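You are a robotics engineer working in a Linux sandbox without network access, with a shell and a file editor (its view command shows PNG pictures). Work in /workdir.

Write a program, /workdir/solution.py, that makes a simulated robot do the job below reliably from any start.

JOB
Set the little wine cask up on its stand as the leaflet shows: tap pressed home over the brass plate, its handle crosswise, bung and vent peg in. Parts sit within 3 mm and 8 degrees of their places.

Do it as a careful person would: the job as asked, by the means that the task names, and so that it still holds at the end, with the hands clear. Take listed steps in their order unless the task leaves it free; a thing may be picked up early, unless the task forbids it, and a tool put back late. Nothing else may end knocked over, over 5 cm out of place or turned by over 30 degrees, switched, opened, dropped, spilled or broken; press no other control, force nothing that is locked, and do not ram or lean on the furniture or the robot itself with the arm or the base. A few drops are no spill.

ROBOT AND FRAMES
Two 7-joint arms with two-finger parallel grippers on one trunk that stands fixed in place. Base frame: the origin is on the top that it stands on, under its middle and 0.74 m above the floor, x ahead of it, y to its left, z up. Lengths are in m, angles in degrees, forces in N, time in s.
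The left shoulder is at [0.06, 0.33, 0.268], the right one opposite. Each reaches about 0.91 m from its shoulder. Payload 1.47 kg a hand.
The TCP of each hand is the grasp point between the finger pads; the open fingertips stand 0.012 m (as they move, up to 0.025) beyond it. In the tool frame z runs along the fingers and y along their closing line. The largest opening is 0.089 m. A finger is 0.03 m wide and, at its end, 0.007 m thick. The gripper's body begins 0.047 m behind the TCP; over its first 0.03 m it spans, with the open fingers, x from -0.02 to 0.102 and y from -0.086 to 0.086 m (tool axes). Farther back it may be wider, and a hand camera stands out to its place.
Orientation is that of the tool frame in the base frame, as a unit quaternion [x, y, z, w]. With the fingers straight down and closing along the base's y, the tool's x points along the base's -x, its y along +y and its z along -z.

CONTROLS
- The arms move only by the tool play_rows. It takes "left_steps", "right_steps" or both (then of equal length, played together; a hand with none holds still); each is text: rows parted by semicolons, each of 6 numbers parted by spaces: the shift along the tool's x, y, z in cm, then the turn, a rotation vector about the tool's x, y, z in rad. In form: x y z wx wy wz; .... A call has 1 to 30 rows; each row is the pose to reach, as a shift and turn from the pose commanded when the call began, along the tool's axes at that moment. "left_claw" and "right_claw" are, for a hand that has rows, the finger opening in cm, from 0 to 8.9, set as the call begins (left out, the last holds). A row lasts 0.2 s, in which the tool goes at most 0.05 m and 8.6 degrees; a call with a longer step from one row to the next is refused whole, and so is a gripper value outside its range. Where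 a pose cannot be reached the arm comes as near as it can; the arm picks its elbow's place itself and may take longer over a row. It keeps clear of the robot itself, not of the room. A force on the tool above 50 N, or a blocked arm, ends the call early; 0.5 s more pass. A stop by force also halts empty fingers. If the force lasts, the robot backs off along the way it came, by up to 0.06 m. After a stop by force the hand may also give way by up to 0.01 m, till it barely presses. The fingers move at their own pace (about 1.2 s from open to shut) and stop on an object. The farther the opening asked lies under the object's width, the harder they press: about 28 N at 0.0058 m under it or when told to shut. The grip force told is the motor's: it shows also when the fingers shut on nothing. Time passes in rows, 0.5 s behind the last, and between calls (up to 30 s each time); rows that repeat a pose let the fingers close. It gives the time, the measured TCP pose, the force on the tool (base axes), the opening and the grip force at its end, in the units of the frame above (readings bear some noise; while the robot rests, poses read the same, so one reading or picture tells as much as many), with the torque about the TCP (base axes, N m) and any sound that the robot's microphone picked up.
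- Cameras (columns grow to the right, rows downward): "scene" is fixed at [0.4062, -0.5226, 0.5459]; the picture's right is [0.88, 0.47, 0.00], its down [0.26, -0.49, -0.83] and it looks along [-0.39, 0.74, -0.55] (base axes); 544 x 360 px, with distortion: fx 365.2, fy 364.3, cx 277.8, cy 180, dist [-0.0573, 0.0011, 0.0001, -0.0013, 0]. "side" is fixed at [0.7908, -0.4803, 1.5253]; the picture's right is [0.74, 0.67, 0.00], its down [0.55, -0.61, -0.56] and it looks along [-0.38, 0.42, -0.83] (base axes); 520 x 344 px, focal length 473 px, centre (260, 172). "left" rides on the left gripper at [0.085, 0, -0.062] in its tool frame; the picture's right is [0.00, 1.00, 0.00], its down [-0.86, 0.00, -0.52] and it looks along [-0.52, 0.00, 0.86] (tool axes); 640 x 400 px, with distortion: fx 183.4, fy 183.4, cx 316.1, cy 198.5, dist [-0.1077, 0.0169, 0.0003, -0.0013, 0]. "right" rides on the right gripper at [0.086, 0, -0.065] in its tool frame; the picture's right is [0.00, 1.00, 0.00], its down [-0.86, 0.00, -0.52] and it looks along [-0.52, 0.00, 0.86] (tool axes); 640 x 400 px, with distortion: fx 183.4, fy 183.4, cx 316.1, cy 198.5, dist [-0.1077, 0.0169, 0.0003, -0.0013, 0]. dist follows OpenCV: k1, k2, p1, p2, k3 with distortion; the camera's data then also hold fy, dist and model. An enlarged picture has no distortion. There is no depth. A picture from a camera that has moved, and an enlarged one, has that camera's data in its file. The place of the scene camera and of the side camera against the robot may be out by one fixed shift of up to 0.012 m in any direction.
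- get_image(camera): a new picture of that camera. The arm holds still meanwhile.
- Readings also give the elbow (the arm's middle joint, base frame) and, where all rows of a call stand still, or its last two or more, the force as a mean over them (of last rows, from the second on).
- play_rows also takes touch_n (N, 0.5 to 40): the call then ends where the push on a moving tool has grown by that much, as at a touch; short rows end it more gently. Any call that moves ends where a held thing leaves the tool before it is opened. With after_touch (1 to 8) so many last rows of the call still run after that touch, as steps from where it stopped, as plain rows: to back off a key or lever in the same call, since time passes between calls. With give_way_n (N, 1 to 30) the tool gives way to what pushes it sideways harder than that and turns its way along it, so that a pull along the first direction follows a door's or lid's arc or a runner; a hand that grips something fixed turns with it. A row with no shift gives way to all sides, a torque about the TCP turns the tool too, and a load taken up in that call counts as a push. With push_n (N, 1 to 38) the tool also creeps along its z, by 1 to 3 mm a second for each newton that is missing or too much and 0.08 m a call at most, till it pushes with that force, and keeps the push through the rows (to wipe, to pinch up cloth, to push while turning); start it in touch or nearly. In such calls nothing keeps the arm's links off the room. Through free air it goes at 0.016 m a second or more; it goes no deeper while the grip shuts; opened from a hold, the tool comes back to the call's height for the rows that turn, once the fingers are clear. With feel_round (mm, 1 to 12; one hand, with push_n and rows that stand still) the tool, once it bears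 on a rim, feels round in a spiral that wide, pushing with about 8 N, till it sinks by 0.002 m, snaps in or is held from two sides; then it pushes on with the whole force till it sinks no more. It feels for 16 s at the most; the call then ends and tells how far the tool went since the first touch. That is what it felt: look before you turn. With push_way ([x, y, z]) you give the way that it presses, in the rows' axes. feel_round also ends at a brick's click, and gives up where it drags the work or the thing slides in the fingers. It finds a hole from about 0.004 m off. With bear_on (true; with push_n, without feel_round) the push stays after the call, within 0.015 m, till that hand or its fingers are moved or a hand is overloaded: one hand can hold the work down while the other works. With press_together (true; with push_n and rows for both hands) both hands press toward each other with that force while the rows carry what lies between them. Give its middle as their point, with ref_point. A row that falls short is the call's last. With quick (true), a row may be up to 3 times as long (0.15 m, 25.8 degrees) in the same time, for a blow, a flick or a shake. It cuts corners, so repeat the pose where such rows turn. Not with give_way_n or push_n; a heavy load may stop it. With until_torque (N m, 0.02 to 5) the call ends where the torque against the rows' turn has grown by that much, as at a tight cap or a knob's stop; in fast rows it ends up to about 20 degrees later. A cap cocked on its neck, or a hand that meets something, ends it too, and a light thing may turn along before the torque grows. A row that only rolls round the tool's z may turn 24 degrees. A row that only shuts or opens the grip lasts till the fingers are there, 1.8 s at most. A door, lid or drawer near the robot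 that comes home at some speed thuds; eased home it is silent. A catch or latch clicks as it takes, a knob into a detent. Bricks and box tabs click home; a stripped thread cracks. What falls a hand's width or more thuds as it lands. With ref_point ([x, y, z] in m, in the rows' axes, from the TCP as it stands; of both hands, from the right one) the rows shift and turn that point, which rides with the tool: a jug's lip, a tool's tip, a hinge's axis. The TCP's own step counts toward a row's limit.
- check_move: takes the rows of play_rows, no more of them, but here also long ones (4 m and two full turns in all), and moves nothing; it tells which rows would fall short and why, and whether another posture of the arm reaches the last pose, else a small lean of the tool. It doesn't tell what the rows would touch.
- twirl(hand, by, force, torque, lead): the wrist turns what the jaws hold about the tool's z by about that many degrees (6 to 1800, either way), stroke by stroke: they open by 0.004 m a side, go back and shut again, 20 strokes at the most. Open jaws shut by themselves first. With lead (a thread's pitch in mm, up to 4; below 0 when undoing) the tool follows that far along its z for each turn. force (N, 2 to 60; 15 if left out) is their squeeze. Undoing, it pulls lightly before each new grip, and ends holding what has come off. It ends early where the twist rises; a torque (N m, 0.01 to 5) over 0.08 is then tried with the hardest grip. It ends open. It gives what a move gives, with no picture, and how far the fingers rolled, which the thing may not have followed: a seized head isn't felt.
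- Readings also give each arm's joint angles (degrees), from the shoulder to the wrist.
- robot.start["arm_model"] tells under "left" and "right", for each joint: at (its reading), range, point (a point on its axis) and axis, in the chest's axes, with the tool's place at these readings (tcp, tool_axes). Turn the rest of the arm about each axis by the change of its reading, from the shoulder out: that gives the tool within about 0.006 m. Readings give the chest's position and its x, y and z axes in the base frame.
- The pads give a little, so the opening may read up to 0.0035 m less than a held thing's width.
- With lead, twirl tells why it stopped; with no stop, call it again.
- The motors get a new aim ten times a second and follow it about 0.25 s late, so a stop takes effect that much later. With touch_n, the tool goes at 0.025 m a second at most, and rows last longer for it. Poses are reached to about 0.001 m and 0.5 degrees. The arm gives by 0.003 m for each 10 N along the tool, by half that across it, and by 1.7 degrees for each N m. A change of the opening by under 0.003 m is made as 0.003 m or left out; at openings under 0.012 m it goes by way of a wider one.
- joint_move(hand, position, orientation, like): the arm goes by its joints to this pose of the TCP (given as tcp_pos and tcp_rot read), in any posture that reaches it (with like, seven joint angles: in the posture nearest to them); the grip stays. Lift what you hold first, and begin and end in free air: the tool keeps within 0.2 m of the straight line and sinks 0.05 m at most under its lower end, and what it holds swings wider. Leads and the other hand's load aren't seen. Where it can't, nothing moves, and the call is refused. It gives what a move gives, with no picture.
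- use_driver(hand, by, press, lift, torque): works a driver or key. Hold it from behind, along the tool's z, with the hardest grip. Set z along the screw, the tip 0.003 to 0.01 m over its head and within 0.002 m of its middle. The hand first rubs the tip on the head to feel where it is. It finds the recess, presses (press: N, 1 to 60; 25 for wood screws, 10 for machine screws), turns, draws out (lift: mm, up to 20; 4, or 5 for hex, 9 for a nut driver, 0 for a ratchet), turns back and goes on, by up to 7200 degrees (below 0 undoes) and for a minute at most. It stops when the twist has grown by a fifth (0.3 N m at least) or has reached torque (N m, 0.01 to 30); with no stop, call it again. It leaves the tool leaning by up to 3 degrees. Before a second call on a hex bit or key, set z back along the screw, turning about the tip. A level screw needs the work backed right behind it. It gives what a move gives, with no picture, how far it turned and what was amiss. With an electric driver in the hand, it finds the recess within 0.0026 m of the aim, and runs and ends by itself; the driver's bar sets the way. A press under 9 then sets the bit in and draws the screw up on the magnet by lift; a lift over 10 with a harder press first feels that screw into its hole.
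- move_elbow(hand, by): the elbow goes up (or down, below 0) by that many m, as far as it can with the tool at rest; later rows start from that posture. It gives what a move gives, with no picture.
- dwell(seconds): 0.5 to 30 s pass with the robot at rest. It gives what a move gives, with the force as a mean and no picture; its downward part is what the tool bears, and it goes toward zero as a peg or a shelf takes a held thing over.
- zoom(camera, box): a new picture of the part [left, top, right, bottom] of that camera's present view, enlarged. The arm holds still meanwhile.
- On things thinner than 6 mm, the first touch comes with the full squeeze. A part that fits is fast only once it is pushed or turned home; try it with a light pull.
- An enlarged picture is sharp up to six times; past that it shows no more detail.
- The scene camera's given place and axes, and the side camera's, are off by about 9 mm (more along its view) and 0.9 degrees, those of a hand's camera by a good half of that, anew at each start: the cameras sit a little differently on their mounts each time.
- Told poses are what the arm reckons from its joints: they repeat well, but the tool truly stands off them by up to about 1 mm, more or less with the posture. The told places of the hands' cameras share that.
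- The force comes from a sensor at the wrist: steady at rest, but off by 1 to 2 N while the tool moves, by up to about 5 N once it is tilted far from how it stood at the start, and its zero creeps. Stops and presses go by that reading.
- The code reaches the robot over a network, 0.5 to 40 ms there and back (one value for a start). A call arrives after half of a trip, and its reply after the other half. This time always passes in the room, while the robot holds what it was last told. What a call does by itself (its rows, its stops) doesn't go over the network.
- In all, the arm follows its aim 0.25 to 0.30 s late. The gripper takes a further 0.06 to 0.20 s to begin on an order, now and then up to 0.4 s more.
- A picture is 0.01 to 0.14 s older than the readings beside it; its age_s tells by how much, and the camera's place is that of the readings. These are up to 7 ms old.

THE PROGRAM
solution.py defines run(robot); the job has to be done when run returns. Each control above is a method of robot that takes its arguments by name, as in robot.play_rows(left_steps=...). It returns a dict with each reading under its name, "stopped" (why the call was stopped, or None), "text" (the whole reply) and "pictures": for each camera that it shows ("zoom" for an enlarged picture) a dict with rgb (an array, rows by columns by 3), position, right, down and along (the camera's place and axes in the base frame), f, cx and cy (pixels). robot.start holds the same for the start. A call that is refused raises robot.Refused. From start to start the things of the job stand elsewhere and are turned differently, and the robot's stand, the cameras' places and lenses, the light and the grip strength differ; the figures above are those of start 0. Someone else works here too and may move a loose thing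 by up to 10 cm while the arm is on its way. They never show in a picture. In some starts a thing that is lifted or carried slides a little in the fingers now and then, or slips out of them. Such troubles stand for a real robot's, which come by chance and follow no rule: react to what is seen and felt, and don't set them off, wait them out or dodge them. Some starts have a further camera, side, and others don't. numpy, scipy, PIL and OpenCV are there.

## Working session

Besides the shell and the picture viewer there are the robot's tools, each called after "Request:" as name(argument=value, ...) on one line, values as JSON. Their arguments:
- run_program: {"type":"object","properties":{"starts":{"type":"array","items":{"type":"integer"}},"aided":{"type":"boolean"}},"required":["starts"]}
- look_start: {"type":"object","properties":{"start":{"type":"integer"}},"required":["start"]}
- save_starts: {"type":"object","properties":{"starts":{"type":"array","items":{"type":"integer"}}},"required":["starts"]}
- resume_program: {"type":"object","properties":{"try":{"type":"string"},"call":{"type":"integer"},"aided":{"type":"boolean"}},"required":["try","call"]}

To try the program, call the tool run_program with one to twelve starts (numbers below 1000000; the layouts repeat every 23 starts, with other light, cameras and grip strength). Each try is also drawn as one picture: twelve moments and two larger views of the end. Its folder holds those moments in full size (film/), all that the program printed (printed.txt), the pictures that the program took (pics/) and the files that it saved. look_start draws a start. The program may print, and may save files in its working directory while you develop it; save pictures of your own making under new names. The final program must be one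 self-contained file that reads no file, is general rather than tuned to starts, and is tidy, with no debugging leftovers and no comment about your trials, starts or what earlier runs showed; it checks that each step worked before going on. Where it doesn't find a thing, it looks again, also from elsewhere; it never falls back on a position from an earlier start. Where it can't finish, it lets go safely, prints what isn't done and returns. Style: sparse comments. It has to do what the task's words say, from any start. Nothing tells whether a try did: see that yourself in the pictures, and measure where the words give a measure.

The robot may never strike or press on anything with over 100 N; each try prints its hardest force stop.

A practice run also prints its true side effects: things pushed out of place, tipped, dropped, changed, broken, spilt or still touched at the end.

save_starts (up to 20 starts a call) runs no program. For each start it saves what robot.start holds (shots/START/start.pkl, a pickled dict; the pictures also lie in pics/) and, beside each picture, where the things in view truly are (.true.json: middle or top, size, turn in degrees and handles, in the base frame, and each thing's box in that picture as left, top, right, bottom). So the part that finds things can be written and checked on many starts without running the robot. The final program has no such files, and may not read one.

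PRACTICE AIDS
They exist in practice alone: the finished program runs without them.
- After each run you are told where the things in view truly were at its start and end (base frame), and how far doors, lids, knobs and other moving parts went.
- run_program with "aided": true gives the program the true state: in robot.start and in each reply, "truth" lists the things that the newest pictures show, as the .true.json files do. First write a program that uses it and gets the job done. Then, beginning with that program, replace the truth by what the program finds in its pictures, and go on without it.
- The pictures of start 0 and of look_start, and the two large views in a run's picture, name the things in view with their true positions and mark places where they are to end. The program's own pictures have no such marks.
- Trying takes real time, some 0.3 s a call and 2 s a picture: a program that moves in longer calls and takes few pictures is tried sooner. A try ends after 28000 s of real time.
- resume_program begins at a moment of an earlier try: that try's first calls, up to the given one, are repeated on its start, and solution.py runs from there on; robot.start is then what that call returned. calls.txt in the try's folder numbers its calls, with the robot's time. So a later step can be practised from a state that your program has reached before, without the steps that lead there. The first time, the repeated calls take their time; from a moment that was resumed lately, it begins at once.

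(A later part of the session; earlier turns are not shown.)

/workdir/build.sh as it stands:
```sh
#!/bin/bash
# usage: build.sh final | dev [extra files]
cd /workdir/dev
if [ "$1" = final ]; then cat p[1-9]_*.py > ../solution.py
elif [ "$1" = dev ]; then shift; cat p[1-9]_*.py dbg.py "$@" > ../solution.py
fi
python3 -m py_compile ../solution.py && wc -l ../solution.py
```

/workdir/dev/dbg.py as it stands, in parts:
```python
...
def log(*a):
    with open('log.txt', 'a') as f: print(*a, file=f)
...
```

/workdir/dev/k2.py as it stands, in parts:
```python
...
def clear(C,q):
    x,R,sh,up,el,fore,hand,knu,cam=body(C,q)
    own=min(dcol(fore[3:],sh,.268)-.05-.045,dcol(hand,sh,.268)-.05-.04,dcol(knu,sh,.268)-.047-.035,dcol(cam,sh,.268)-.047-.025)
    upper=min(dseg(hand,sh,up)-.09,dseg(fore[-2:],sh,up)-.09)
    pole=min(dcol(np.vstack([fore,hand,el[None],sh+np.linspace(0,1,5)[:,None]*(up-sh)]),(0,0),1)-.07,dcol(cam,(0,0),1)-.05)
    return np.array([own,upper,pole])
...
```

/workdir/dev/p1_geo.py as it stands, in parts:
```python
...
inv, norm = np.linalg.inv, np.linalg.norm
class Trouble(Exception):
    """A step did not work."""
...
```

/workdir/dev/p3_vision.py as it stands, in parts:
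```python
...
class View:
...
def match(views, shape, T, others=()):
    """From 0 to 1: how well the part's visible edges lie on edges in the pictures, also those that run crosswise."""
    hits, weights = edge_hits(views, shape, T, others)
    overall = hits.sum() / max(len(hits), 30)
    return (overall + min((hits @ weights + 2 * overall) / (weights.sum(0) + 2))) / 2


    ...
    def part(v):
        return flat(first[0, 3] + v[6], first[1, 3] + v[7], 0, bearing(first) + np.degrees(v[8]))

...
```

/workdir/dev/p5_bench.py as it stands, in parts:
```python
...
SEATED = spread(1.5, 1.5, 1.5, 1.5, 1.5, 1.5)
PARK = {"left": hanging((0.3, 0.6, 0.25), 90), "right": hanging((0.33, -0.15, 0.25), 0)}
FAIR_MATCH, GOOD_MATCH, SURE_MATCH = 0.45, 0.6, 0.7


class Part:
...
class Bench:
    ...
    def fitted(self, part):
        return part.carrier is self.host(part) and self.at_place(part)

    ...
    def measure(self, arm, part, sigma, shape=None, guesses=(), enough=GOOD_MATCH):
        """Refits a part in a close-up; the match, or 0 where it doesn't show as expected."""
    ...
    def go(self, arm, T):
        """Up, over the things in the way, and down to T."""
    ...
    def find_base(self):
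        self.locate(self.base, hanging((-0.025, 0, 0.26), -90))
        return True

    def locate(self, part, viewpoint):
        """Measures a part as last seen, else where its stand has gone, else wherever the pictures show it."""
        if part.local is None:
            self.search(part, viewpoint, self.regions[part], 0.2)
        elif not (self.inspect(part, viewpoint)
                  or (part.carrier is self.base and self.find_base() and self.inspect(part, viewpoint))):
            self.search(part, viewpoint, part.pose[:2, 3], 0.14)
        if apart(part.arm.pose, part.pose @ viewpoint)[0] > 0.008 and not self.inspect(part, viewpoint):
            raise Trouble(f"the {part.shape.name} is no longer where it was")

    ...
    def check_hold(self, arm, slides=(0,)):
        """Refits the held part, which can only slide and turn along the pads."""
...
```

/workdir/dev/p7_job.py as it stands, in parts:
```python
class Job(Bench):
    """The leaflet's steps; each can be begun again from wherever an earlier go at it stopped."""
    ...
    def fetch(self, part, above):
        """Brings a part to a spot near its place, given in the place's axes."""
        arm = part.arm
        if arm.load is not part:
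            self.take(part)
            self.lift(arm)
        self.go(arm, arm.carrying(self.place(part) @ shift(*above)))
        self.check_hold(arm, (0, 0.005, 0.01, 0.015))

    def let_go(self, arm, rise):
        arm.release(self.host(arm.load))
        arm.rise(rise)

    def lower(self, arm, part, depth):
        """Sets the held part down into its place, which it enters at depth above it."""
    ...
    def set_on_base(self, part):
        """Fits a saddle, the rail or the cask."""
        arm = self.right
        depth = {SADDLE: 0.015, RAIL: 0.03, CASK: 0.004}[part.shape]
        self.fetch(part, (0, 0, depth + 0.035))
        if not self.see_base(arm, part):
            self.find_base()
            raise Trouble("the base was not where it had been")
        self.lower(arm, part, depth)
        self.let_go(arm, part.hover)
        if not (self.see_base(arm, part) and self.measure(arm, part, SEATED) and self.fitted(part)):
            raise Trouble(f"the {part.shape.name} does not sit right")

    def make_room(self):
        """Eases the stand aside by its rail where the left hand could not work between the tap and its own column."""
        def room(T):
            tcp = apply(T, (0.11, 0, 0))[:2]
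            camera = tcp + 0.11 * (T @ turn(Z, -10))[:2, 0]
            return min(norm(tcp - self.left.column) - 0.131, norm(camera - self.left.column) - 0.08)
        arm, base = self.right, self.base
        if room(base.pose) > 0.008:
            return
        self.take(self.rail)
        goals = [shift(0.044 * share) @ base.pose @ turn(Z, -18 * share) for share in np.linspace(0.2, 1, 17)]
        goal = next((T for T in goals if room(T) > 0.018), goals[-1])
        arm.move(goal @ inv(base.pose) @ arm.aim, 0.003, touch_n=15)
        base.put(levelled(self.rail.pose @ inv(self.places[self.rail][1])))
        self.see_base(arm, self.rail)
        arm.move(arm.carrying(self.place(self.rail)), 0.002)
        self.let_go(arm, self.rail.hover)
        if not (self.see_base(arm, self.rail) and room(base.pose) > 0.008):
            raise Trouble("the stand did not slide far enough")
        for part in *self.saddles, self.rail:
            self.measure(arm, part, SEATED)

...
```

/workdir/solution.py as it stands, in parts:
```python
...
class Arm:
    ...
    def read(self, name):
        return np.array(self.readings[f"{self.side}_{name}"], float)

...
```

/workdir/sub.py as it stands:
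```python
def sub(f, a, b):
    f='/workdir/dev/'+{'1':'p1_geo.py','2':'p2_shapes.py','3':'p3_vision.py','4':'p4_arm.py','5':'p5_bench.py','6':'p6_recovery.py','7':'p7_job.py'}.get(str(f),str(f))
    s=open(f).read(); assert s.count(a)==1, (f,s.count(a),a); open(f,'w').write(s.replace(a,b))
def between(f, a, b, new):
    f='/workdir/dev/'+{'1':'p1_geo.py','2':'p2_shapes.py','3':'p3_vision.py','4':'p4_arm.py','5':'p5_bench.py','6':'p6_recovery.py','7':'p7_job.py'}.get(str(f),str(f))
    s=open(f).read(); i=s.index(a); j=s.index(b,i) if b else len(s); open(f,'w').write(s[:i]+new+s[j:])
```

View /workdir/runs/042_start171/film.png

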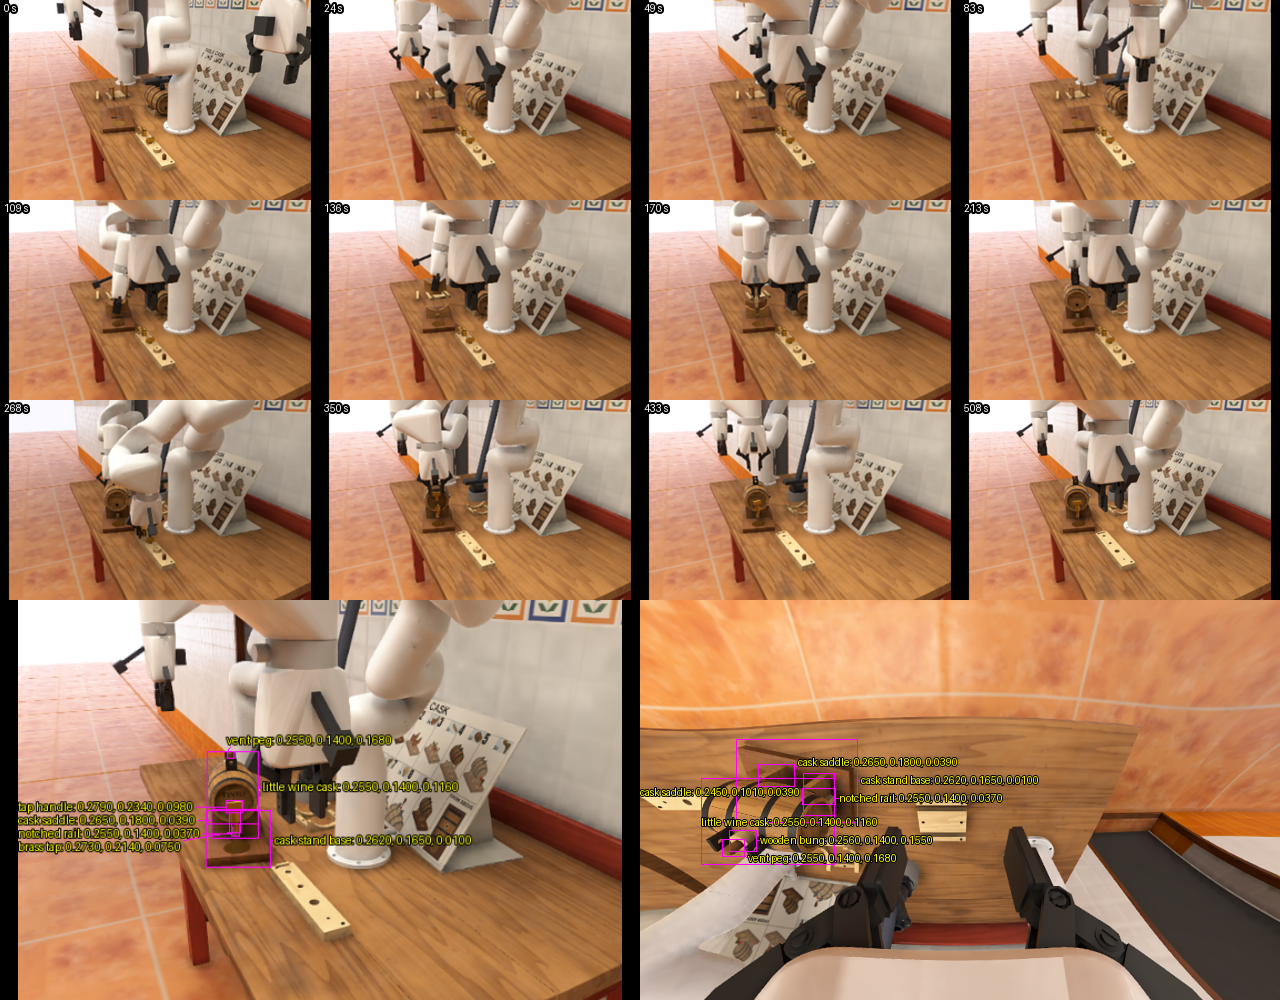

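```bash
cd /workdir; python3 - <<'E'
import ast,re,collections
s=open('solution.py').read(); t=ast.parse(s)
words=collections.Counter(re.findall(r'\w+',s))
names=set()
for n in ast.walk(t):
    if isinstance(n,(ast.FunctionDef,ast.ClassDef)): names.add(n.name)
    if isinstance(n,ast.Name) and isinstance(n.ctx,ast.Store): names.add(n.id)
    if isinstance(n,ast.Attribute) and isinstance(n.ctx,ast.Store): names.add(n.attr)
    if isinstance(n,ast.alias): names.add(n.asname or n.name)
print('once:',[n for n in names if words[n]<2])
for f in ast.walk(t):
    if isinstance(f,ast.FunctionDef):
        st={n.id for n in ast.walk(f) if isinstance(n,ast.Name) and isinstance(n.ctx,ast.Store)}|{a.arg for a in f.args.args}
        ld={n.id for n in ast.walk(f) if isinstance(n,ast.Name) and isinstance(n.ctx,ast.Load)}
        u=st-ld-{'_','self'}
        if u: print(f.name,u)
E
grep -n "print(" solution.py; cp solution.py final_ctx11.py; md5sum solution.py
```

```text
once: []
1896:                print(f"{name}: {trouble}")
1923:            print("Not done:", "; ".join(name for name, _ in steps[k:]))
4ab26450f5ef68c4773fad1331c85c4e  solution.py
```

Request:
run_program(starts=[182,183,184,185,186,187,188,189,190,191,192,193])

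```text
start 182: the program ran to its end; ended at 510 s after 387 calls; force stops 0; side effects: none; picture: runs/043_start182/film.png
truly, at the start (base frame, m): cask stand base middle [0.213, 0.174, 0.01], turned 103.0 degrees; cask saddle middle [0.16, -0.12, 0.034], turned 90.0 degrees; cask saddle middle [0.09, -0.12, 0.034], turned 90.0 degrees; notched rail middle [0.24, -0.049, 0.01], turned 102.0 degrees; little wine cask middle [0.01, 0.15, 0.07], turned 180.0 degrees; tap handle middle [0.175, 0.42, 0.02], turned -180.0 degrees; wooden bung middle [0.175, 0.475, 0.018], turned 90.0 degrees; vent peg middle [0.175, 0.525, 0.019], turned 90.0 degrees; brass tap middle [0.175, 0.345, 0.022], turned -180.0 degrees
truly, at the end (base frame, m): cask stand base middle [0.218, 0.175, 0.01], turned 102.0 degrees; cask saddle middle [0.214, 0.19, 0.039], turned -168.0 degrees; cask saddle middle [0.231, 0.111, 0.039], turned -168.0 degrees; notched rail middle [0.223, 0.151, 0.037], turned 102.0 degrees; little wine cask middle [0.223, 0.15, 0.116], turned -168.0 degrees; tap handle middle [0.203, 0.244, 0.098], turned -168.0 degrees; wooden bung middle [0.222, 0.15, 0.155], turned 102.0 degrees; vent peg middle [0.222, 0.15, 0.169], turned 102.0 degrees; brass tap middle [0.207, 0.224, 0.075], turned -168.0 degrees

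start 183: the program ran to its end; ended at 509 s after 376 calls; force stops 0; side effects: none; picture: runs/043_start183/film.png
truly, at the start (base frame, m): cask stand base middle [0.254, 0.187, 0.01], turned 92.0 degrees; cask saddle middle [0.21, -0.12, 0.034], turned 90.0 degrees; cask saddle middle [0.14, -0.12, 0.034], turned 90.0 degrees; notched rail middle [0.299, -0.023, 0.01], turned 72.0 degrees; little wine cask middle [0.06, 0.15, 0.07], turned -180.0 degrees; tap handle middle [0.225, 0.42, 0.02], turned -180.0 degrees; wooden bung middle [0.225, 0.475, 0.018], turned 90.0 degrees; vent peg middle [0.225, 0.525, 0.019], turned 90.0 degrees; brass tap middle [0.225, 0.345, 0.022], turned -180.0 degrees
truly, at the end (base frame, m): cask stand base middle [0.254, 0.187, 0.01], turned 92.0 degrees; cask saddle middle [0.253, 0.203, 0.039], turned -178.0 degrees; cask saddle middle [0.256, 0.122, 0.039], turned -178.0 degrees; notched rail middle [0.255, 0.162, 0.037], turned 92.0 degrees; little wine cask middle [0.255, 0.16, 0.115], turned -178.0 degrees; tap handle middle [0.252, 0.256, 0.097], turned -178.0 degrees; wooden bung middle [0.255, 0.16, 0.155], turned 92.0 degrees; vent peg middle [0.255, 0.16, 0.168], turned 92.0 degrees; brass tap middle [0.251, 0.236, 0.074], turned -178.0 degrees

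start 184: the program ran to its end; ended at 683 s after 467 calls; force stops 0; side effects: none; picture: runs/043_start184/film.png
truly, at the start (base frame, m): cask stand base middle [0.208, 0.118, 0.01], turned 80.0 degrees; cask saddle middle [0.16, -0.12, 0.034], turned 90.0 degrees; cask saddle middle [0.09, -0.12, 0.034], turned 90.0 degrees; notched rail middle [0.278, -0.101, 0.01], turned 78.0 degrees; little wine cask middle [0.01, 0.15, 0.07], turned 180.0 degrees; tap handle middle [0.175, 0.42, 0.02], turned -180.0 degrees; wooden bung middle [0.175, 0.475, 0.018], turned 90.0 degrees; vent peg middle [0.175, 0.525, 0.019], turned 90.0 degrees; brass tap middle [0.175, 0.345, 0.022], turned -180.0 degrees
truly, at the end (base frame, m): cask stand base middle [0.207, 0.118, 0.01], turned 80.0 degrees; cask saddle middle [0.21, 0.133, 0.039], turned 170.0 degrees; cask saddle middle [0.196, 0.054, 0.039], turned 169.0 degrees; notched rail middle [0.202, 0.093, 0.037], turned 79.0 degrees; little wine cask middle [0.203, 0.093, 0.116], turned 170.0 degrees; tap handle middle [0.22, 0.187, 0.097], turned 170.0 degrees; wooden bung middle [0.203, 0.092, 0.155], turned 80.0 degrees; vent peg middle [0.203, 0.093, 0.168], turned 80.0 degrees; brass tap middle [0.216, 0.167, 0.075], turned 170.0 degrees
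rail in the saddles: the fingers did not close square on the rail
rail in the saddles: the base was not where it had been

start 185: the program ran to its end; ended at 524 s after 392 calls; force stops 0; side effects: none; picture: runs/043_start185/film.png
truly, at the start (base frame, m): cask stand base middle [0.199, 0.127, 0.01], turned 115.0 degrees; cask saddle middle [0.16, -0.12, 0.034], turned 90.0 degrees; cask saddle middle [0.09, -0.12, 0.034], turned 90.0 degrees; notched rail middle [0.242, -0.106, 0.01], turned 80.0 degrees; little wine cask middle [0.01, 0.15, 0.07], turned -180.0 degrees; tap handle middle [0.175, 0.42, 0.02], turned -180.0 degrees; wooden bung middle [0.175, 0.475, 0.018], turned 90.0 degrees; vent peg middle [0.175, 0.525, 0.019], turned 90.0 degrees; brass tap middle [0.175, 0.345, 0.022], turned -180.0 degrees
truly, at the end (base frame, m): cask stand base middle [0.21, 0.127, 0.01], turned 111.0 degrees; cask saddle middle [0.204, 0.142, 0.039], turned -159.0 degrees; cask saddle middle [0.233, 0.066, 0.039], turned -159.0 degrees; notched rail middle [0.219, 0.104, 0.037], turned 111.0 degrees; little wine cask middle [0.219, 0.104, 0.116], turned -159.0 degrees; tap handle middle [0.185, 0.193, 0.098], turned -160.0 degrees; wooden bung middle [0.219, 0.103, 0.155], turned 111.0 degrees; vent peg middle [0.219, 0.104, 0.168], turned 112.0 degrees; brass tap middle [0.191, 0.175, 0.075], turned -159.0 degrees

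start 186: the program ran to its end; ended at 538 s after 400 calls; force stops 0; side effects: none; picture: runs/043_start186/film.png
truly, at the start (base frame, m): cask stand base middle [0.239, 0.109, 0.01], turned 117.0 degrees; cask saddle middle [0.21, -0.12, 0.034], turned 90.0 degrees; cask saddle middle [0.14, -0.12, 0.034], turned 90.0 degrees; notched rail middle [0.263, -0.13, 0.01], turned 102.0 degrees; little wine cask middle [0.06, 0.15, 0.07], turned -180.0 degrees; tap handle middle [0.225, 0.42, 0.02], turned -180.0 degrees; wooden bung middle [0.225, 0.475, 0.018], turned 90.0 degrees; vent peg middle [0.225, 0.525, 0.019], turned 90.0 degrees; brass tap middle [0.225, 0.345, 0.022], turned -180.0 degrees
truly, at the end (base frame, m): cask stand base middle [0.24, 0.109, 0.01], turned 117.0 degrees; cask saddle middle [0.233, 0.123, 0.039], turned -153.0 degrees; cask saddle middle [0.269, 0.051, 0.039], turned -153.0 degrees; notched rail middle [0.25, 0.086, 0.037], turned 117.0 degrees; little wine cask middle [0.251, 0.086, 0.116], turned -153.0 degrees; tap handle middle [0.208, 0.172, 0.098], turned -154.0 degrees; wooden bung middle [0.251, 0.086, 0.155], turned 117.0 degrees; vent peg middle [0.251, 0.086, 0.169], turned 117.0 degrees; brass tap middle [0.216, 0.154, 0.075], turned -153.0 degrees
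rail in the saddles: the base was not where it had been

start 187: the program ran to its end; ended at 484 s after 362 calls; force stops 0; side effects: none; picture: runs/043_start187/film.png
truly, at the start (base frame, m): cask stand base middle [0.241, 0.168, 0.01], turned 62.0 degrees; cask saddle middle [0.21, -0.12, 0.034], turned 90.0 degrees; cask saddle middle [0.14, -0.12, 0.034], turned 90.0 degrees; notched rail middle [0.262, -0.074, 0.01], turned 85.0 degrees; little wine cask middle [0.06, 0.15, 0.07], turned -180.0 degrees; tap handle middle [0.225, 0.42, 0.02], turned -180.0 degrees; wooden bung middle [0.225, 0.475, 0.018], turned 90.0 degrees; vent peg middle [0.225, 0.525, 0.019], turned 90.0 degrees; brass tap middle [0.225, 0.345, 0.022], turned -180.0 degrees
truly, at the end (base frame, m): cask stand base middle [0.241, 0.168, 0.01], turned 62.0 degrees; cask saddle middle [0.248, 0.182, 0.039], turned 152.0 degrees; cask saddle middle [0.211, 0.11, 0.039], turned 152.0 degrees; notched rail middle [0.229, 0.146, 0.037], turned 62.0 degrees; little wine cask middle [0.229, 0.146, 0.116], turned 152.0 degrees; tap handle middle [0.274, 0.231, 0.098], turned 152.0 degrees; wooden bung middle [0.229, 0.145, 0.155], turned 63.0 degrees; vent peg middle [0.229, 0.146, 0.168], turned 61.0 degrees; brass tap middle [0.264, 0.213, 0.075], turned 152.0 degrees

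start 188: the program ran to its end; ended at 697 s after 461 calls; force stops 0; side effects: none; picture: runs/043_start188/film.png
truly, at the start (base frame, m): cask stand base middle [0.174, 0.126, 0.01], turned 83.0 degrees; cask saddle middle [0.16, -0.12, 0.034], turned 90.0 degrees; cask saddle middle [0.09, -0.12, 0.034], turned 90.0 degrees; notched rail middle [0.221, -0.121, 0.01], turned 82.0 degrees; little wine cask middle [0.01, 0.15, 0.07], turned -180.0 degrees; tap handle middle [0.175, 0.42, 0.02], turned -180.0 degrees; wooden bung middle [0.175, 0.475, 0.018], turned 90.0 degrees; vent peg middle [0.175, 0.525, 0.019], turned 90.0 degrees; brass tap middle [0.175, 0.345, 0.022], turned -180.0 degrees
truly, at the end (base frame, m): cask stand base middle [0.174, 0.126, 0.01], turned 84.0 degrees; cask saddle middle [0.175, 0.141, 0.039], turned 174.0 degrees; cask saddle middle [0.166, 0.061, 0.039], turned 174.0 degrees; notched rail middle [0.171, 0.101, 0.037], turned 83.0 degrees; little wine cask middle [0.171, 0.1, 0.115], turned 174.0 degrees; tap handle middle [0.181, 0.195, 0.097], turned 174.0 degrees; wooden bung middle [0.171, 0.1, 0.155], turned 84.0 degrees; vent peg middle [0.171, 0.1, 0.168], turned 83.0 degrees; brass tap middle [0.179, 0.175, 0.074], turned 174.0 degrees
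rail in the saddles: the fingers did not close square on the rail
rail in the saddles: the base was not where it had been
rail in the saddles: the base was not where it had been

start 189: the program ran to its end; ended at 488 s after 366 calls; force stops 0; side effects: none; picture: runs/043_start189/film.png
truly, at the start (base frame, m): cask stand base middle [0.228, 0.136, 0.01], turned 78.0 degrees; cask saddle middle [0.21, -0.12, 0.034], turned 90.0 degrees; cask saddle middle [0.14, -0.12, 0.034], turned 90.0 degrees; notched rail middle [0.335, -0.137, 0.01], turned 78.0 degrees; little wine cask middle [0.06, 0.15, 0.07], turned 180.0 degrees; tap handle middle [0.225, 0.42, 0.02], turned -180.0 degrees; wooden bung middle [0.225, 0.475, 0.018], turned 90.0 degrees; vent peg middle [0.225, 0.525, 0.019], turned 90.0 degrees; brass tap middle [0.225, 0.345, 0.022], turned -180.0 degrees
truly, at the end (base frame, m): cask stand base middle [0.228, 0.136, 0.01], turned 78.0 degrees; cask saddle middle [0.231, 0.152, 0.039], turned 168.0 degrees; cask saddle middle [0.215, 0.072, 0.039], turned 168.0 degrees; notched rail middle [0.223, 0.112, 0.037], turned 78.0 degrees; little wine cask middle [0.223, 0.111, 0.115], turned 168.0 degrees; tap handle middle [0.242, 0.205, 0.097], turned 168.0 degrees; wooden bung middle [0.223, 0.111, 0.155], turned 78.0 degrees; vent peg middle [0.223, 0.112, 0.168], turned 79.0 degrees; brass tap middle [0.238, 0.185, 0.074], turned 168.0 degrees

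start 190: the program ran to its end; ended at 507 s after 372 calls; force stops 0; side effects: none; picture: runs/043_start190/film.png
truly, at the start (base frame, m): cask stand base middle [0.22, 0.105, 0.01], turned 94.0 degrees; cask saddle middle [0.21, -0.12, 0.034], turned 90.0 degrees; cask saddle middle [0.14, -0.12, 0.034], turned 90.0 degrees; notched rail middle [0.297, -0.148, 0.01], turned 115.0 degrees; little wine cask middle [0.06, 0.15, 0.07], turned 180.0 degrees; tap handle middle [0.225, 0.42, 0.02], turned -180.0 degrees; wooden bung middle [0.225, 0.475, 0.018], turned 90.0 degrees; vent peg middle [0.225, 0.525, 0.019], turned 90.0 degrees; brass tap middle [0.225, 0.345, 0.022], turned -180.0 degrees
truly, at the end (base frame, m): cask stand base middle [0.22, 0.105, 0.01], turned 94.0 degrees; cask saddle middle [0.219, 0.12, 0.039], turned -176.0 degrees; cask saddle middle [0.224, 0.04, 0.039], turned -176.0 degrees; notched rail middle [0.221, 0.08, 0.037], turned 94.0 degrees; little wine cask middle [0.222, 0.079, 0.115], turned -176.0 degrees; tap handle middle [0.216, 0.175, 0.097], turned -176.0 degrees; wooden bung middle [0.222, 0.079, 0.155], turned 94.0 degrees; vent peg middle [0.222, 0.079, 0.168], turned 93.0 degrees; brass tap middle [0.216, 0.155, 0.074], turned -176.0 degrees

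start 191: the program ran to its end; ended at 492 s after 366 calls; force stops 0; side effects: none; picture: runs/043_start191/film.png
truly, at the start (base frame, m): cask stand base middle [0.222, 0.122, 0.01], turned 77.0 degrees; cask saddle middle [0.21, -0.12, 0.034], turned 90.0 degrees; cask saddle middle [0.14, -0.12, 0.034], turned 90.0 degrees; notched rail middle [0.297, -0.096, 0.01], turned 81.0 degrees; little wine cask middle [0.06, 0.15, 0.07], turned 180.0 degrees; tap handle middle [0.225, 0.42, 0.02], turned -180.0 degrees; wooden bung middle [0.225, 0.475, 0.018], turned 90.0 degrees; vent peg middle [0.225, 0.525, 0.019], turned 90.0 degrees; brass tap middle [0.225, 0.345, 0.022], turned -180.0 degrees
truly, at the end (base frame, m): cask stand base middle [0.222, 0.122, 0.01], turned 77.0 degrees; cask saddle middle [0.225, 0.137, 0.039], turned 167.0 degrees; cask saddle middle [0.207, 0.058, 0.039], turned 167.0 degrees; notched rail middle [0.216, 0.098, 0.037], turned 77.0 degrees; little wine cask middle [0.216, 0.097, 0.115], turned 167.0 degrees; tap handle middle [0.238, 0.191, 0.097], turned 167.0 degrees; wooden bung middle [0.216, 0.097, 0.155], turned 77.0 degrees; vent peg middle [0.216, 0.097, 0.168], turned 77.0 degrees; brass tap middle [0.233, 0.171, 0.074], turned 167.0 degrees

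start 192: the program ran to its end; ended at 521 s after 384 calls; force stops 0; side effects: none; picture: runs/043_start192/film.png
truly, at the start (base frame, m): cask stand base middle [0.184, 0.103, 0.01], turned 110.0 degrees; cask saddle middle [0.16, -0.12, 0.034], turned 90.0 degrees; cask saddle middle [0.09, -0.12, 0.034], turned 90.0 degrees; notched rail middle [0.224, -0.117, 0.01], turned 63.0 degrees; little wine cask middle [0.01, 0.15, 0.07], turned 180.0 degrees; tap handle middle [0.175, 0.42, 0.02], turned -180.0 degrees; wooden bung middle [0.175, 0.475, 0.018], turned 90.0 degrees; vent peg middle [0.175, 0.525, 0.019], turned 90.0 degrees; brass tap middle [0.175, 0.345, 0.022], turned -180.0 degrees
truly, at the end (base frame, m): cask stand base middle [0.194, 0.106, 0.01], turned 106.0 degrees; cask saddle middle [0.189, 0.12, 0.039], turned -164.0 degrees; cask saddle middle [0.212, 0.043, 0.039], turned -164.0 degrees; notched rail middle [0.201, 0.082, 0.037], turned 106.0 degrees; little wine cask middle [0.201, 0.082, 0.115], turned -163.0 degrees; tap handle middle [0.174, 0.174, 0.098], turned -163.0 degrees; wooden bung middle [0.201, 0.082, 0.155], turned 107.0 degrees; vent peg middle [0.2, 0.082, 0.168], turned 106.0 degrees; brass tap middle [0.179, 0.155, 0.075], turned -163.0 degrees

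start 193: the program ran to its end; ended at 493 s after 369 calls; force stops 0; side effects: none; picture: runs/043_start193/film.png
truly, at the start (base frame, m): cask stand base middle [0.267, 0.157, 0.01], turned 85.0 degrees; cask saddle middle [0.21, -0.12, 0.034], turned 90.0 degrees; cask saddle middle [0.14, -0.12, 0.034], turned 90.0 degrees; notched rail middle [0.293, -0.164, 0.01], turned 63.0 degrees; little wine cask middle [0.06, 0.15, 0.07], turned 180.0 degrees; tap handle middle [0.225, 0.42, 0.02], turned -180.0 degrees; wooden bung middle [0.225, 0.475, 0.018], turned 90.0 degrees; vent peg middle [0.225, 0.525, 0.019], turned 90.0 degrees; brass tap middle [0.225, 0.345, 0.022], turned -180.0 degrees
truly, at the end (base frame, m): cask stand base middle [0.267, 0.157, 0.01], turned 84.0 degrees; cask saddle middle [0.269, 0.172, 0.039], turned 174.0 degrees; cask saddle middle [0.261, 0.092, 0.039], turned 174.0 degrees; notched rail middle [0.265, 0.132, 0.037], turned 84.0 degrees; little wine cask middle [0.265, 0.133, 0.115], turned 174.0 degrees; tap handle middle [0.276, 0.228, 0.098], turned 173.0 degrees; wooden bung middle [0.266, 0.132, 0.155], turned 84.0 degrees; vent peg middle [0.265, 0.132, 0.168], turned 82.0 degrees; brass tap middle [0.273, 0.209, 0.075], turned 174.0 degrees
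```

```bash
cd /workdir; python3 - <<'E'
import numpy as np
# base x,y,yaw | front saddle | rear saddle | rail | cask | handle(+yaw) | bung | peg | tap
R={182:((218,175,102),(214,190),(231,111),(223,151),(223,150),(203,244,-168),(222,150),(222,150),(207,224)),
183:((254,187,92),(253,203),(256,122),(255,162),(255,160),(252,256,-178),(255,160),(255,160),(251,236)),
184:((207,118,80),(210,133),(196,54),(202,93),(203,93),(220,187,170),(203,92),(203,93),(216,167)),
185:((210,127,111),(204,142),(233,66),(219,104),(219,104),(185,193,-160),(219,103),(219,104),(191,175)),
186:((240,109,117),(233,123),(269,51),(250,86),(251,86),(208,172,-154),(251,86),(251,86),(216,154)),
187:((241,168,62),(248,182),(211,110),(229,146),(229,146),(274,231,152),(229,145),(229,146),(264,213)),
188:((174,126,84),(175,141),(166,61),(171,101),(171,100),(181,195,174),(171,100),(171,100),(179,175)),
189:((228,136,78),(231,152),(215,72),(223,112),(223,111),(242,205,168),(223,111),(223,112),(238,185)),
190:((220,105,94),(219,120),(224,40),(221,80),(222,79),(216,175,-176),(222,79),(222,79),(216,155)),
191:((222,122,77),(225,137),(207,58),(216,98),(216,97),(238,191,167),(216,97),(216,97),(233,171)),
192:((194,106,106),(189,120),(212,43),(201,82),(201,82),(174,174,-163),(201,82),(200,82),(179,155)),
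193:((267,157,84),(269,172),(261,92),(265,132),(265,133),(276,228,173),(266,132),(265,132),(273,209))}
for k,(b,*p) in R.items():
    d=np.array([np.cos(np.radians(b[2])),np.sin(np.radians(b[2]))])
    e=[np.linalg.norm(np.array(q[:2])-b[:2]-s*d) for q,s in zip(p,(15,-65,-25,-25,71,-25,-25,51))]
    print(k,np.round(e,1),'handle yaw',(p[4][2]-b[2]-90+180)%360-180)
E
for s in 184 186 188; do echo == $s; sed -n '108,175p' runs/043_start$s/calls.txt | awk '{printf "%s:%s ",$1,substr($4,1,4)}'; echo; ls runs/043_start$s/pics | grep png | awk -F_ '$1>=112 && $1<=250' | tr '\n' ' '; echo; done
```

```text
182 [0.9 0.7 0.5 0.6 0.5 1.3 1.3 1. ] handle yaw 0
183 [1.1 0.3 0.1 2.  2.  2.  2.  2.3] handle yaw 0
184 [0.5 0.3 0.8 0.5 1.1 1.4 0.5 1.2] handle yaw 0
185 [1.2 0.4 0.3 0.3 0.5 0.7 0.3 0.8] handle yaw -1
186 [0.7 0.5 1.5 0.8 0.4 0.8 0.8 1. ] handle yaw -1
187 [0.8 0.8 0.3 0.3 0.5 1.  0.3 0.9] handle yaw 0
188 [0.6 1.3 0.4 1.2 1.7 1.2 1.2 1.8] handle yaw 0
189 [1.3 0.7 0.5 0.6 0.9 0.6 0.5 1.1] handle yaw 0
190 [0.1 0.6 0.7 1.1 1.3 1.1 1.1 1. ] handle yaw 0
191 [0.5 0.8 0.5 0.7 0.2 0.7 0.7 0.8] handle yaw 0
192 [1.  0.5 0.1 0.1 0.5 0.1 0.9 0.9] handle yaw 1
193 [0.4 0.9 0.6 1.1 1.6 1.6 0.6 1.4] handle yaw -1
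== 184
108:play 109:play 110:zoom 111:zoom 112:play 113:join 114:zoom 115:play 116:play 117:play 118:play 119:play 120:play 121:join 122:play 123:zoom 124:play 125:join 126:play 127:zoom 128:play 129:join 130:play 131:zoom 132:play 133:join 134:play 135:zoom 136:play 137:join 138:play 139:zoom 140:play 141:join 142:play 143:zoom 144:play 145:join 146:play 147:play 148:play 149:zoom 150:play 151:play 152:play 153:play 154:play 155:join 156:play 157:zoom 158:zoom 159:join 160:zoom 161:join 162:play 163:play 164:play 165:play 166:play 167:play 168:join 169:play 170:zoom 171:play 172:join 173:play 174:zoom 175:play 
112_zoom.png 121_zoom.png 122_zoom.png 126_zoom.png 134_zoom.png 135_zoom.png 138_zoom.png 149_zoom.png 153_zoom.png 158_zoom.png 163_zoom.png 167_zoom.png 172_zoom.png 179_zoom.png 188_zoom.png 189_zoom.png 191_zoom.png 203_zoom.png 207_zoom.png 211_zoom.png 216_zoom.png 220_zoom.png 224_zoom.png 231_zoom.png 240_zoom.png 241_zoom.png 244_zoom.png 250_zoom.png 
== 186
108:zoom 109:play 110:play 111:play 112:play 113:play 114:play 115:play 116:zoom 117:zoom 118:play 119:join 120:zoom 121:play 122:play 123:play 124:play 125:play 126:join 127:play 128:zoom 129:zoom 130:join 131:zoom 132:join 133:play 134:zoom 135:zoom 136:play 137:play 138:zoom 139:play 140:play 141:play 142:play 143:play 144:play 145:zoom 146:zoom 147:play 148:join 149:zoom 150:play 151:play 152:play 153:play 154:play 155:join 156:play 157:zoom 158:zoom 159:play 160:play 161:zoom 162:play 163:play 164:play 165:play 166:play 167:play 168:zoom 169:zoom 170:play 171:join 172:get_ 173:play 174:join 175:get_ 
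112_zoom.png 113_zoom.png 117_zoom.png 126_zoom.png 127_zoom.png 131_zoom.png 140_zoom.png 141_zoom.png 145_zoom.png 154_zoom.png 155_zoom.png 157_zoom.png 161_zoom.png 162_zoom.png 165_zoom.png 173_zoom.png 174_zoom.png 178_zoom.png 187_zoom.png 188_zoom.png 191_zoom.png 199_zoom.png 200_zoom.png 203_right.png 206_right.png 211_left.png 214_zoom.png 215_zoom.png 226_zoom.png 231_zoom.png 240_zoom.png 244_zoom.png 
== 188
108:zoom 109:play 110:play 111:play 112:play 113:play 114:play 115:join 116:play 117:zoom 118:play 119:join 120:play 121:zoom 122:play 123:join 124:play 125:zoom 126:play 127:join 128:play 129:zoom 130:play 131:join 132:play 133:zoom 134:play 135:join 136:play 137:zoom 138:play 139:join 140:play 141:play 142:play 143:zoom 144:play 145:play 146:play 147:play 148:play 149:join 150:play 151:zoom 152:zoom 153:join 154:zoom 155:join 156:play 157:play 158:play 159:play 160:play 161:play 162:join 163:play 164:zoom 165:play 166:join 167:play 168:zoom 169:play 170:join 171:play 172:zoom 173:play 174:join 175:play 
115_zoom.png 116_zoom.png 119_zoom.png 126_zoom.png 127_zoom.png 131_zoom.png 141_zoom.png 146_zoom.png 150_zoom.png 155_zoom.png 159_zoom.png 164_zoom.png 171_zoom.png 180_zoom.png 181_zoom.png 184_zoom.png 195_zoom.png 199_zoom.png 204_zoom.png 209_zoom.png 213_zoom.png 218_zoom.png 225_zoom.png 234_zoom.png 235_zoom.png 237_zoom.png 240_zoom.png 241_zoom.png 244_zoom.png 
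```

View /workdir/runs/043_start188/film.png

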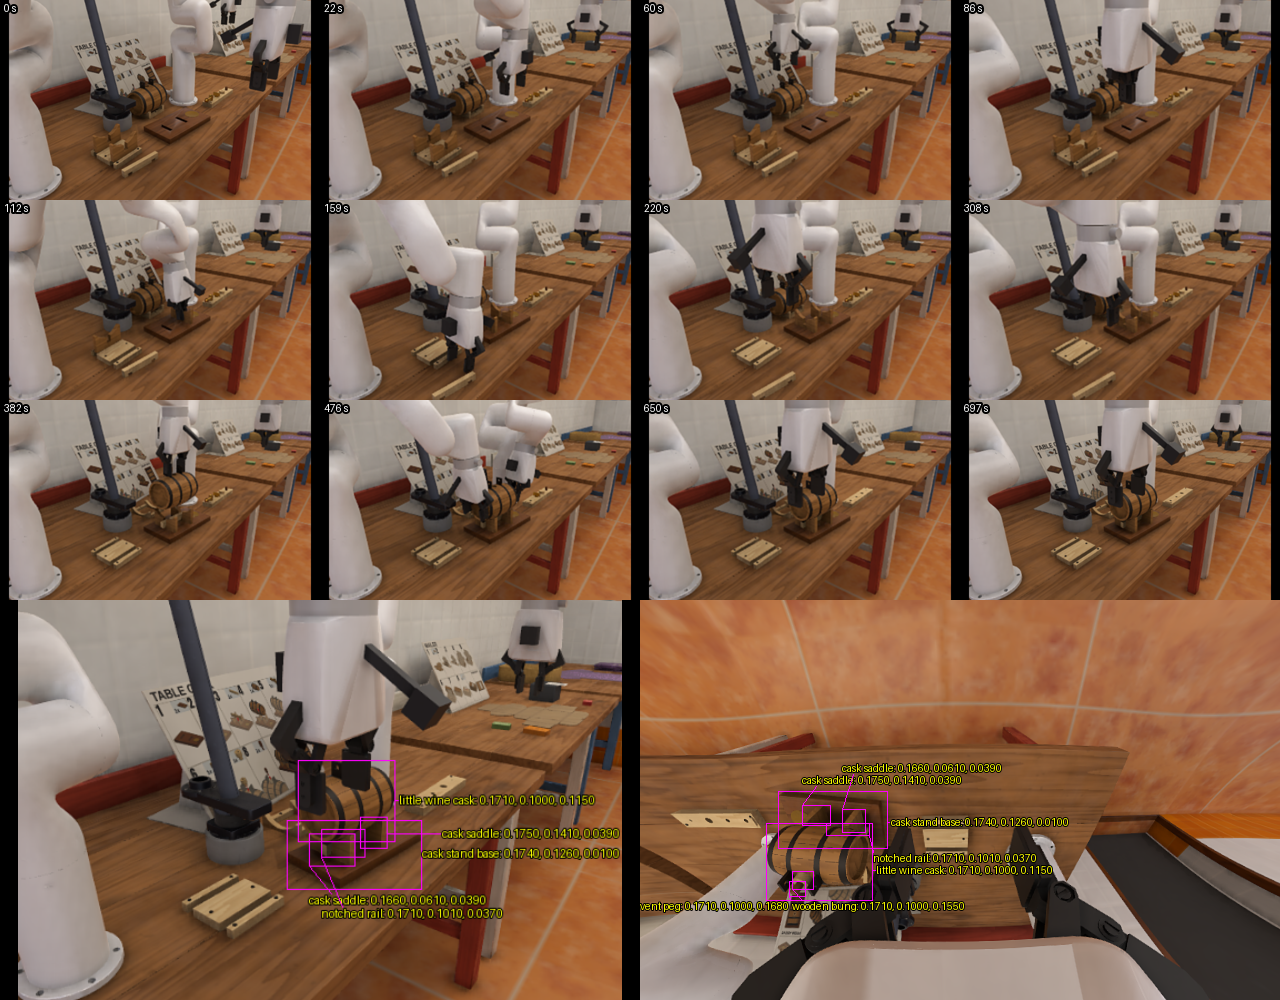

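```bash
cd /workdir; python3 - <<'E'
import cv2,numpy as np
sets=[('186',(140,141,145,154,155)),('188',(180,181,184,234,235)),('184',(188,189,191,240,241))]
rows=[]
for s,ns in sets:
    ims=[]
    for n in ns[:2]+ns[2:]:
        im=cv2.resize(cv2.imread(f'runs/043_start{s}/pics/{n}_zoom.png'),(400,250)); cv2.putText(im,f'{s}:{n}',(5,240),0,.6,(0,255,255),2); ims.append(im)
    rows.append(np.hstack(ims))
cv2.imwrite('/tmp/m.png',np.vstack(rows))
E
grep -h -B1 -A0 "MISS.* base" runs/0{36,37,38,39,42}_start*/log.txt | grep MISS | wc -l
for d in runs/0{36,37,38,42}_start*; do awk '/>> set_on_base rail/{f=1} f&&/(see|MISS) v[0-9]+ base/{for(i=1;i<=NF;i++) if($i=="m") printf "%s ", $(i+1); exit}' $d/log.txt; done; echo; for d in runs/0{36,37,38,42}_start*; do awk '/>> set_on_base cask/{f=1} f&&/(see|MISS) v[0-9]+ base/{for(i=1;i<=NF;i++) if($i=="m") printf "%s ", $(i+1); exit}' $d/log.txt; done
```

```text
1
0.64 0.86 0.82 0.89 0.86 0.68 0.75 0.76 0.86 0.81 0.74 0.77 0.81 0.80 0.72 0.79 0.83 0.66 0.81 0.74 0.89 0.73 0.80 0.80 0.85 0.66 0.74 0.78 0.76 0.74 0.76 0.84 0.78 0.78 0.87 0.79 0.72 0.86 0.77 0.75 0.80 0.83 0.81 0.81 0.84 0.87 
0.87 0.90 0.88 0.95 0.83 0.91 0.74 0.86 0.94 0.90 0.86 0.81 0.89 0.90 0.86 0.87 0.92 0.88 0.87 0.90 0.94 0.76 0.87 0.84 0.93 0.81 0.78 0.87 0.86 0.90 0.84 0.87 0.87 0.87 0.87 0.85 0.78 0.82 0.83 0.80 0.87 0.89 0.86 0.93 0.89 0.85 
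```

View /tmp/m.png

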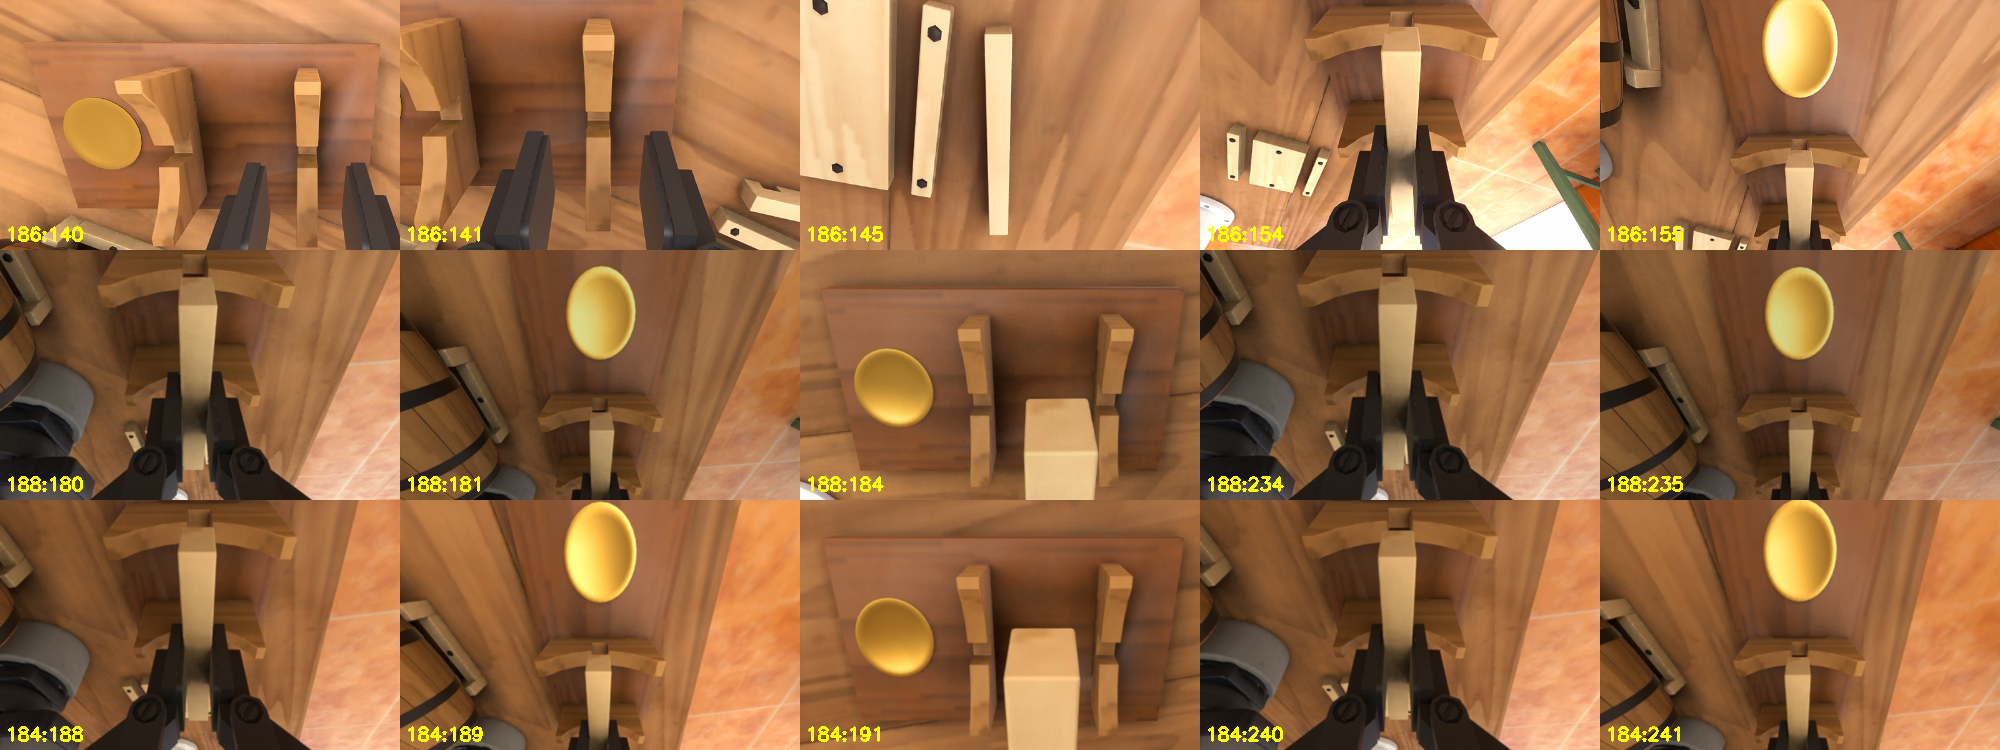

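```bash
cd /workdir; python3 - <<'E'
import re,glob,collections,numpy as np
S=collections.defaultdict(list)
for d in sum((glob.glob(f'runs/{r}_start*') for r in ('036','037','038','039','042')),[]):
    step='';cnt=collections.Counter(); rec=False
    for l in open(d+'/log.txt'):
        m=re.match(r'>> (survey|note_bench|set_on_base|make_room|set_tap|centre_cask|set_handle|set_plug|set_up) ?([a-z ]*)',l)
        if m: step=(m.group(1)+' '+m.group(2)).strip(); cnt.clear()
        m=re.match(r'\s+(see|MISS) v\d+ ([a-z ]+?) \(.* m ([\d.]+)',l)
        if m and not step.startswith('set_up'):
            cnt[m.group(2)]+=1
            S[step,m.group(2),min(cnt[m.group(2)],3)].append(float(m.group(3)))
for k,v in S.items():
    if len(v)>=8 and np.percentile(v,5)<0.8: print(k,len(v),np.sort(v)[:5],'med %.2f'%np.median(v))
E
```

```text
('survey', 'rack', 1) 56 [0.43 0.74 0.75 0.75 0.76] med 0.79
('survey', 'rack', 2) 56 [0.75 0.76 0.76 0.76 0.77] med 0.79
('survey', 'rail', 1) 56 [0.39 0.47 0.51 0.52 0.52] med 0.91
('survey', 'rail', 2) 56 [0.37 0.47 0.49 0.58 0.59] med 0.90
('set_on_base saddle', 'saddle', 1) 121 [0.73 0.75 0.75 0.75 0.77] med 0.85
('set_on_base saddle', 'base', 1) 111 [0.63 0.75 0.76 0.77 0.78] med 0.82
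('set_on_base saddle', 'base', 2) 110 [0.62 0.7  0.74 0.75 0.76] med 0.83
('set_on_base rail', 'base', 1) 58 [0.64 0.66 0.66 0.66 0.68] med 0.79
('set_on_base rail', 'base', 2) 58 [0.61 0.63 0.63 0.64 0.64] med 0.77
('set_on_base cask', 'base', 1) 54 [0.74 0.75 0.76 0.78 0.78] med 0.87
('set_on_base cask', 'base', 2) 54 [0.74 0.75 0.76 0.77 0.77] med 0.85
('set_tap', 'base', 1) 54 [0.77 0.77 0.78 0.78 0.79] med 0.87
('set_tap', 'held tap', 1) 54 [0.67 0.73 0.74 0.74 0.74] med 0.84
('set_tap', 'cask head', 2) 60 [0.66 0.73 0.73 0.79 0.79] med 0.86
('centre_cask', 'base', 1) 107 [0.72 0.73 0.73 0.74 0.75] med 0.86
('set_handle', 'held handle', 2) 54 [0.77 0.79 0.79 0.8  0.8 ] med 0.85
('set_plug bung', 'held bung', 1) 53 [0.66 0.7  0.71 0.72 0.73] med 0.84
('set_plug bung', 'held bung', 2) 53 [0.7  0.71 0.73 0.73 0.75] med 0.84
('set_plug bung', 'held bung', 3) 71 [0.64 0.68 0.71 0.71 0.71] med 0.85
('set_plug vent peg', 'held vent peg', 1) 52 [0.65 0.68 0.69 0.7  0.72] med 0.80
('set_plug vent peg', 'held vent peg', 2) 52 [0.56 0.64 0.64 0.66 0.68] med 0.76
('set_plug vent peg', 'held vent peg', 3) 52 [0.56 0.58 0.68 0.7  0.7 ] med 0.78
('centre_cask', 'cask', 2) 27 [0.77 0.79 0.81 0.81 0.82] med 0.85
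('centre_cask', 'cask', 3) 27 [0.78 0.79 0.8  0.81 0.81] med 0.85
('make_room', 'base', 1) 9 [0.52 0.7  0.72 0.77 0.78] med 0.78
('make_room', 'base', 2) 9 [0.67 0.74 0.76 0.77 0.77] med 0.77
('make_room', 'saddle', 1) 9 [0.67 0.76 0.79 0.8  0.81] med 0.81
('make_room', 'saddle', 2) 9 [0.77 0.77 0.79 0.79 0.79] med 0.79
('set_handle', 'cask head', 2) 19 [0.66 0.76 0.79 0.8  0.81] med 0.84
```

```bash
cd /workdir; python3 - <<'E'
import sys; sys.path.insert(0,'/workdir')
from sub import *
sub(5,'''FAIR_MATCH, GOOD_MATCH, SURE_MATCH = 0.45, 0.6, 0.7
''','''FAIR_MATCH, GOOD_MATCH, SURE_MATCH = 0.45, 0.6, 0.7
SLIDES = (0, 0.005, 0.01, 0.015)
''')
sub(5,'''    def locate(self, part, viewpoint):
''','''    def track_base(self, arm, part):
        """Measures the base from where the hand is; where it doesn't show there, from high above, and comes back."""
        if not self.see_base(arm, part):
            back = inv(self.base.pose) @ arm.aim
            self.find_base()
            self.go(arm, self.base.pose @ back)
            if arm.load:
                self.check_hold(arm, SLIDES)
            self.see_base(arm, part)

    def locate(self, part, viewpoint):
''')
sub(7,"self.check_hold(arm, (0, 0.005, 0.01, 0.015))","self.check_hold(arm, SLIDES)")
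sub(7,'''        if not self.see_base(arm, part):
            self.find_base()
            raise Trouble("the base was not where it had been")
        self.lower(arm, part, depth)
        self.let_go(arm, part.hover)
        if not (self.see_base(arm, part) and self.measure(arm, part, SEATED) and self.fitted(part)):
''','''        self.track_base(arm, part)
        self.lower(arm, part, depth)
        self.let_go(arm, part.hover)
        self.track_base(arm, part)
        if not (self.measure(arm, part, SEATED) and self.fitted(part)):
''')
sub(7,'''        if not (self.see_base(arm, self.rail) and room(base.pose) > 0.008):
''','''        self.track_base(arm, self.rail)
        if room(base.pose) <= 0.008:
''')
E
cat > dev/e24.py <<'E'


# experiment: close looks at the base never succeed while the stand is built
_see_base = Job.see_base
def see_base(self, arm, part):
    import sys
    if sys._getframe(1).f_code.co_name == 'track_base':
        log('  BLIND'); return 0
    return _see_base(self, arm, part)
Job.see_base = see_base
_steps = Job.steps
Job.steps = lambda self: [s for s in _steps(self)[:7] if s[0] != 'a look over the bench' or True]
E
./build.sh dev e24.py
```

```text
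2072 ../solution.py
```

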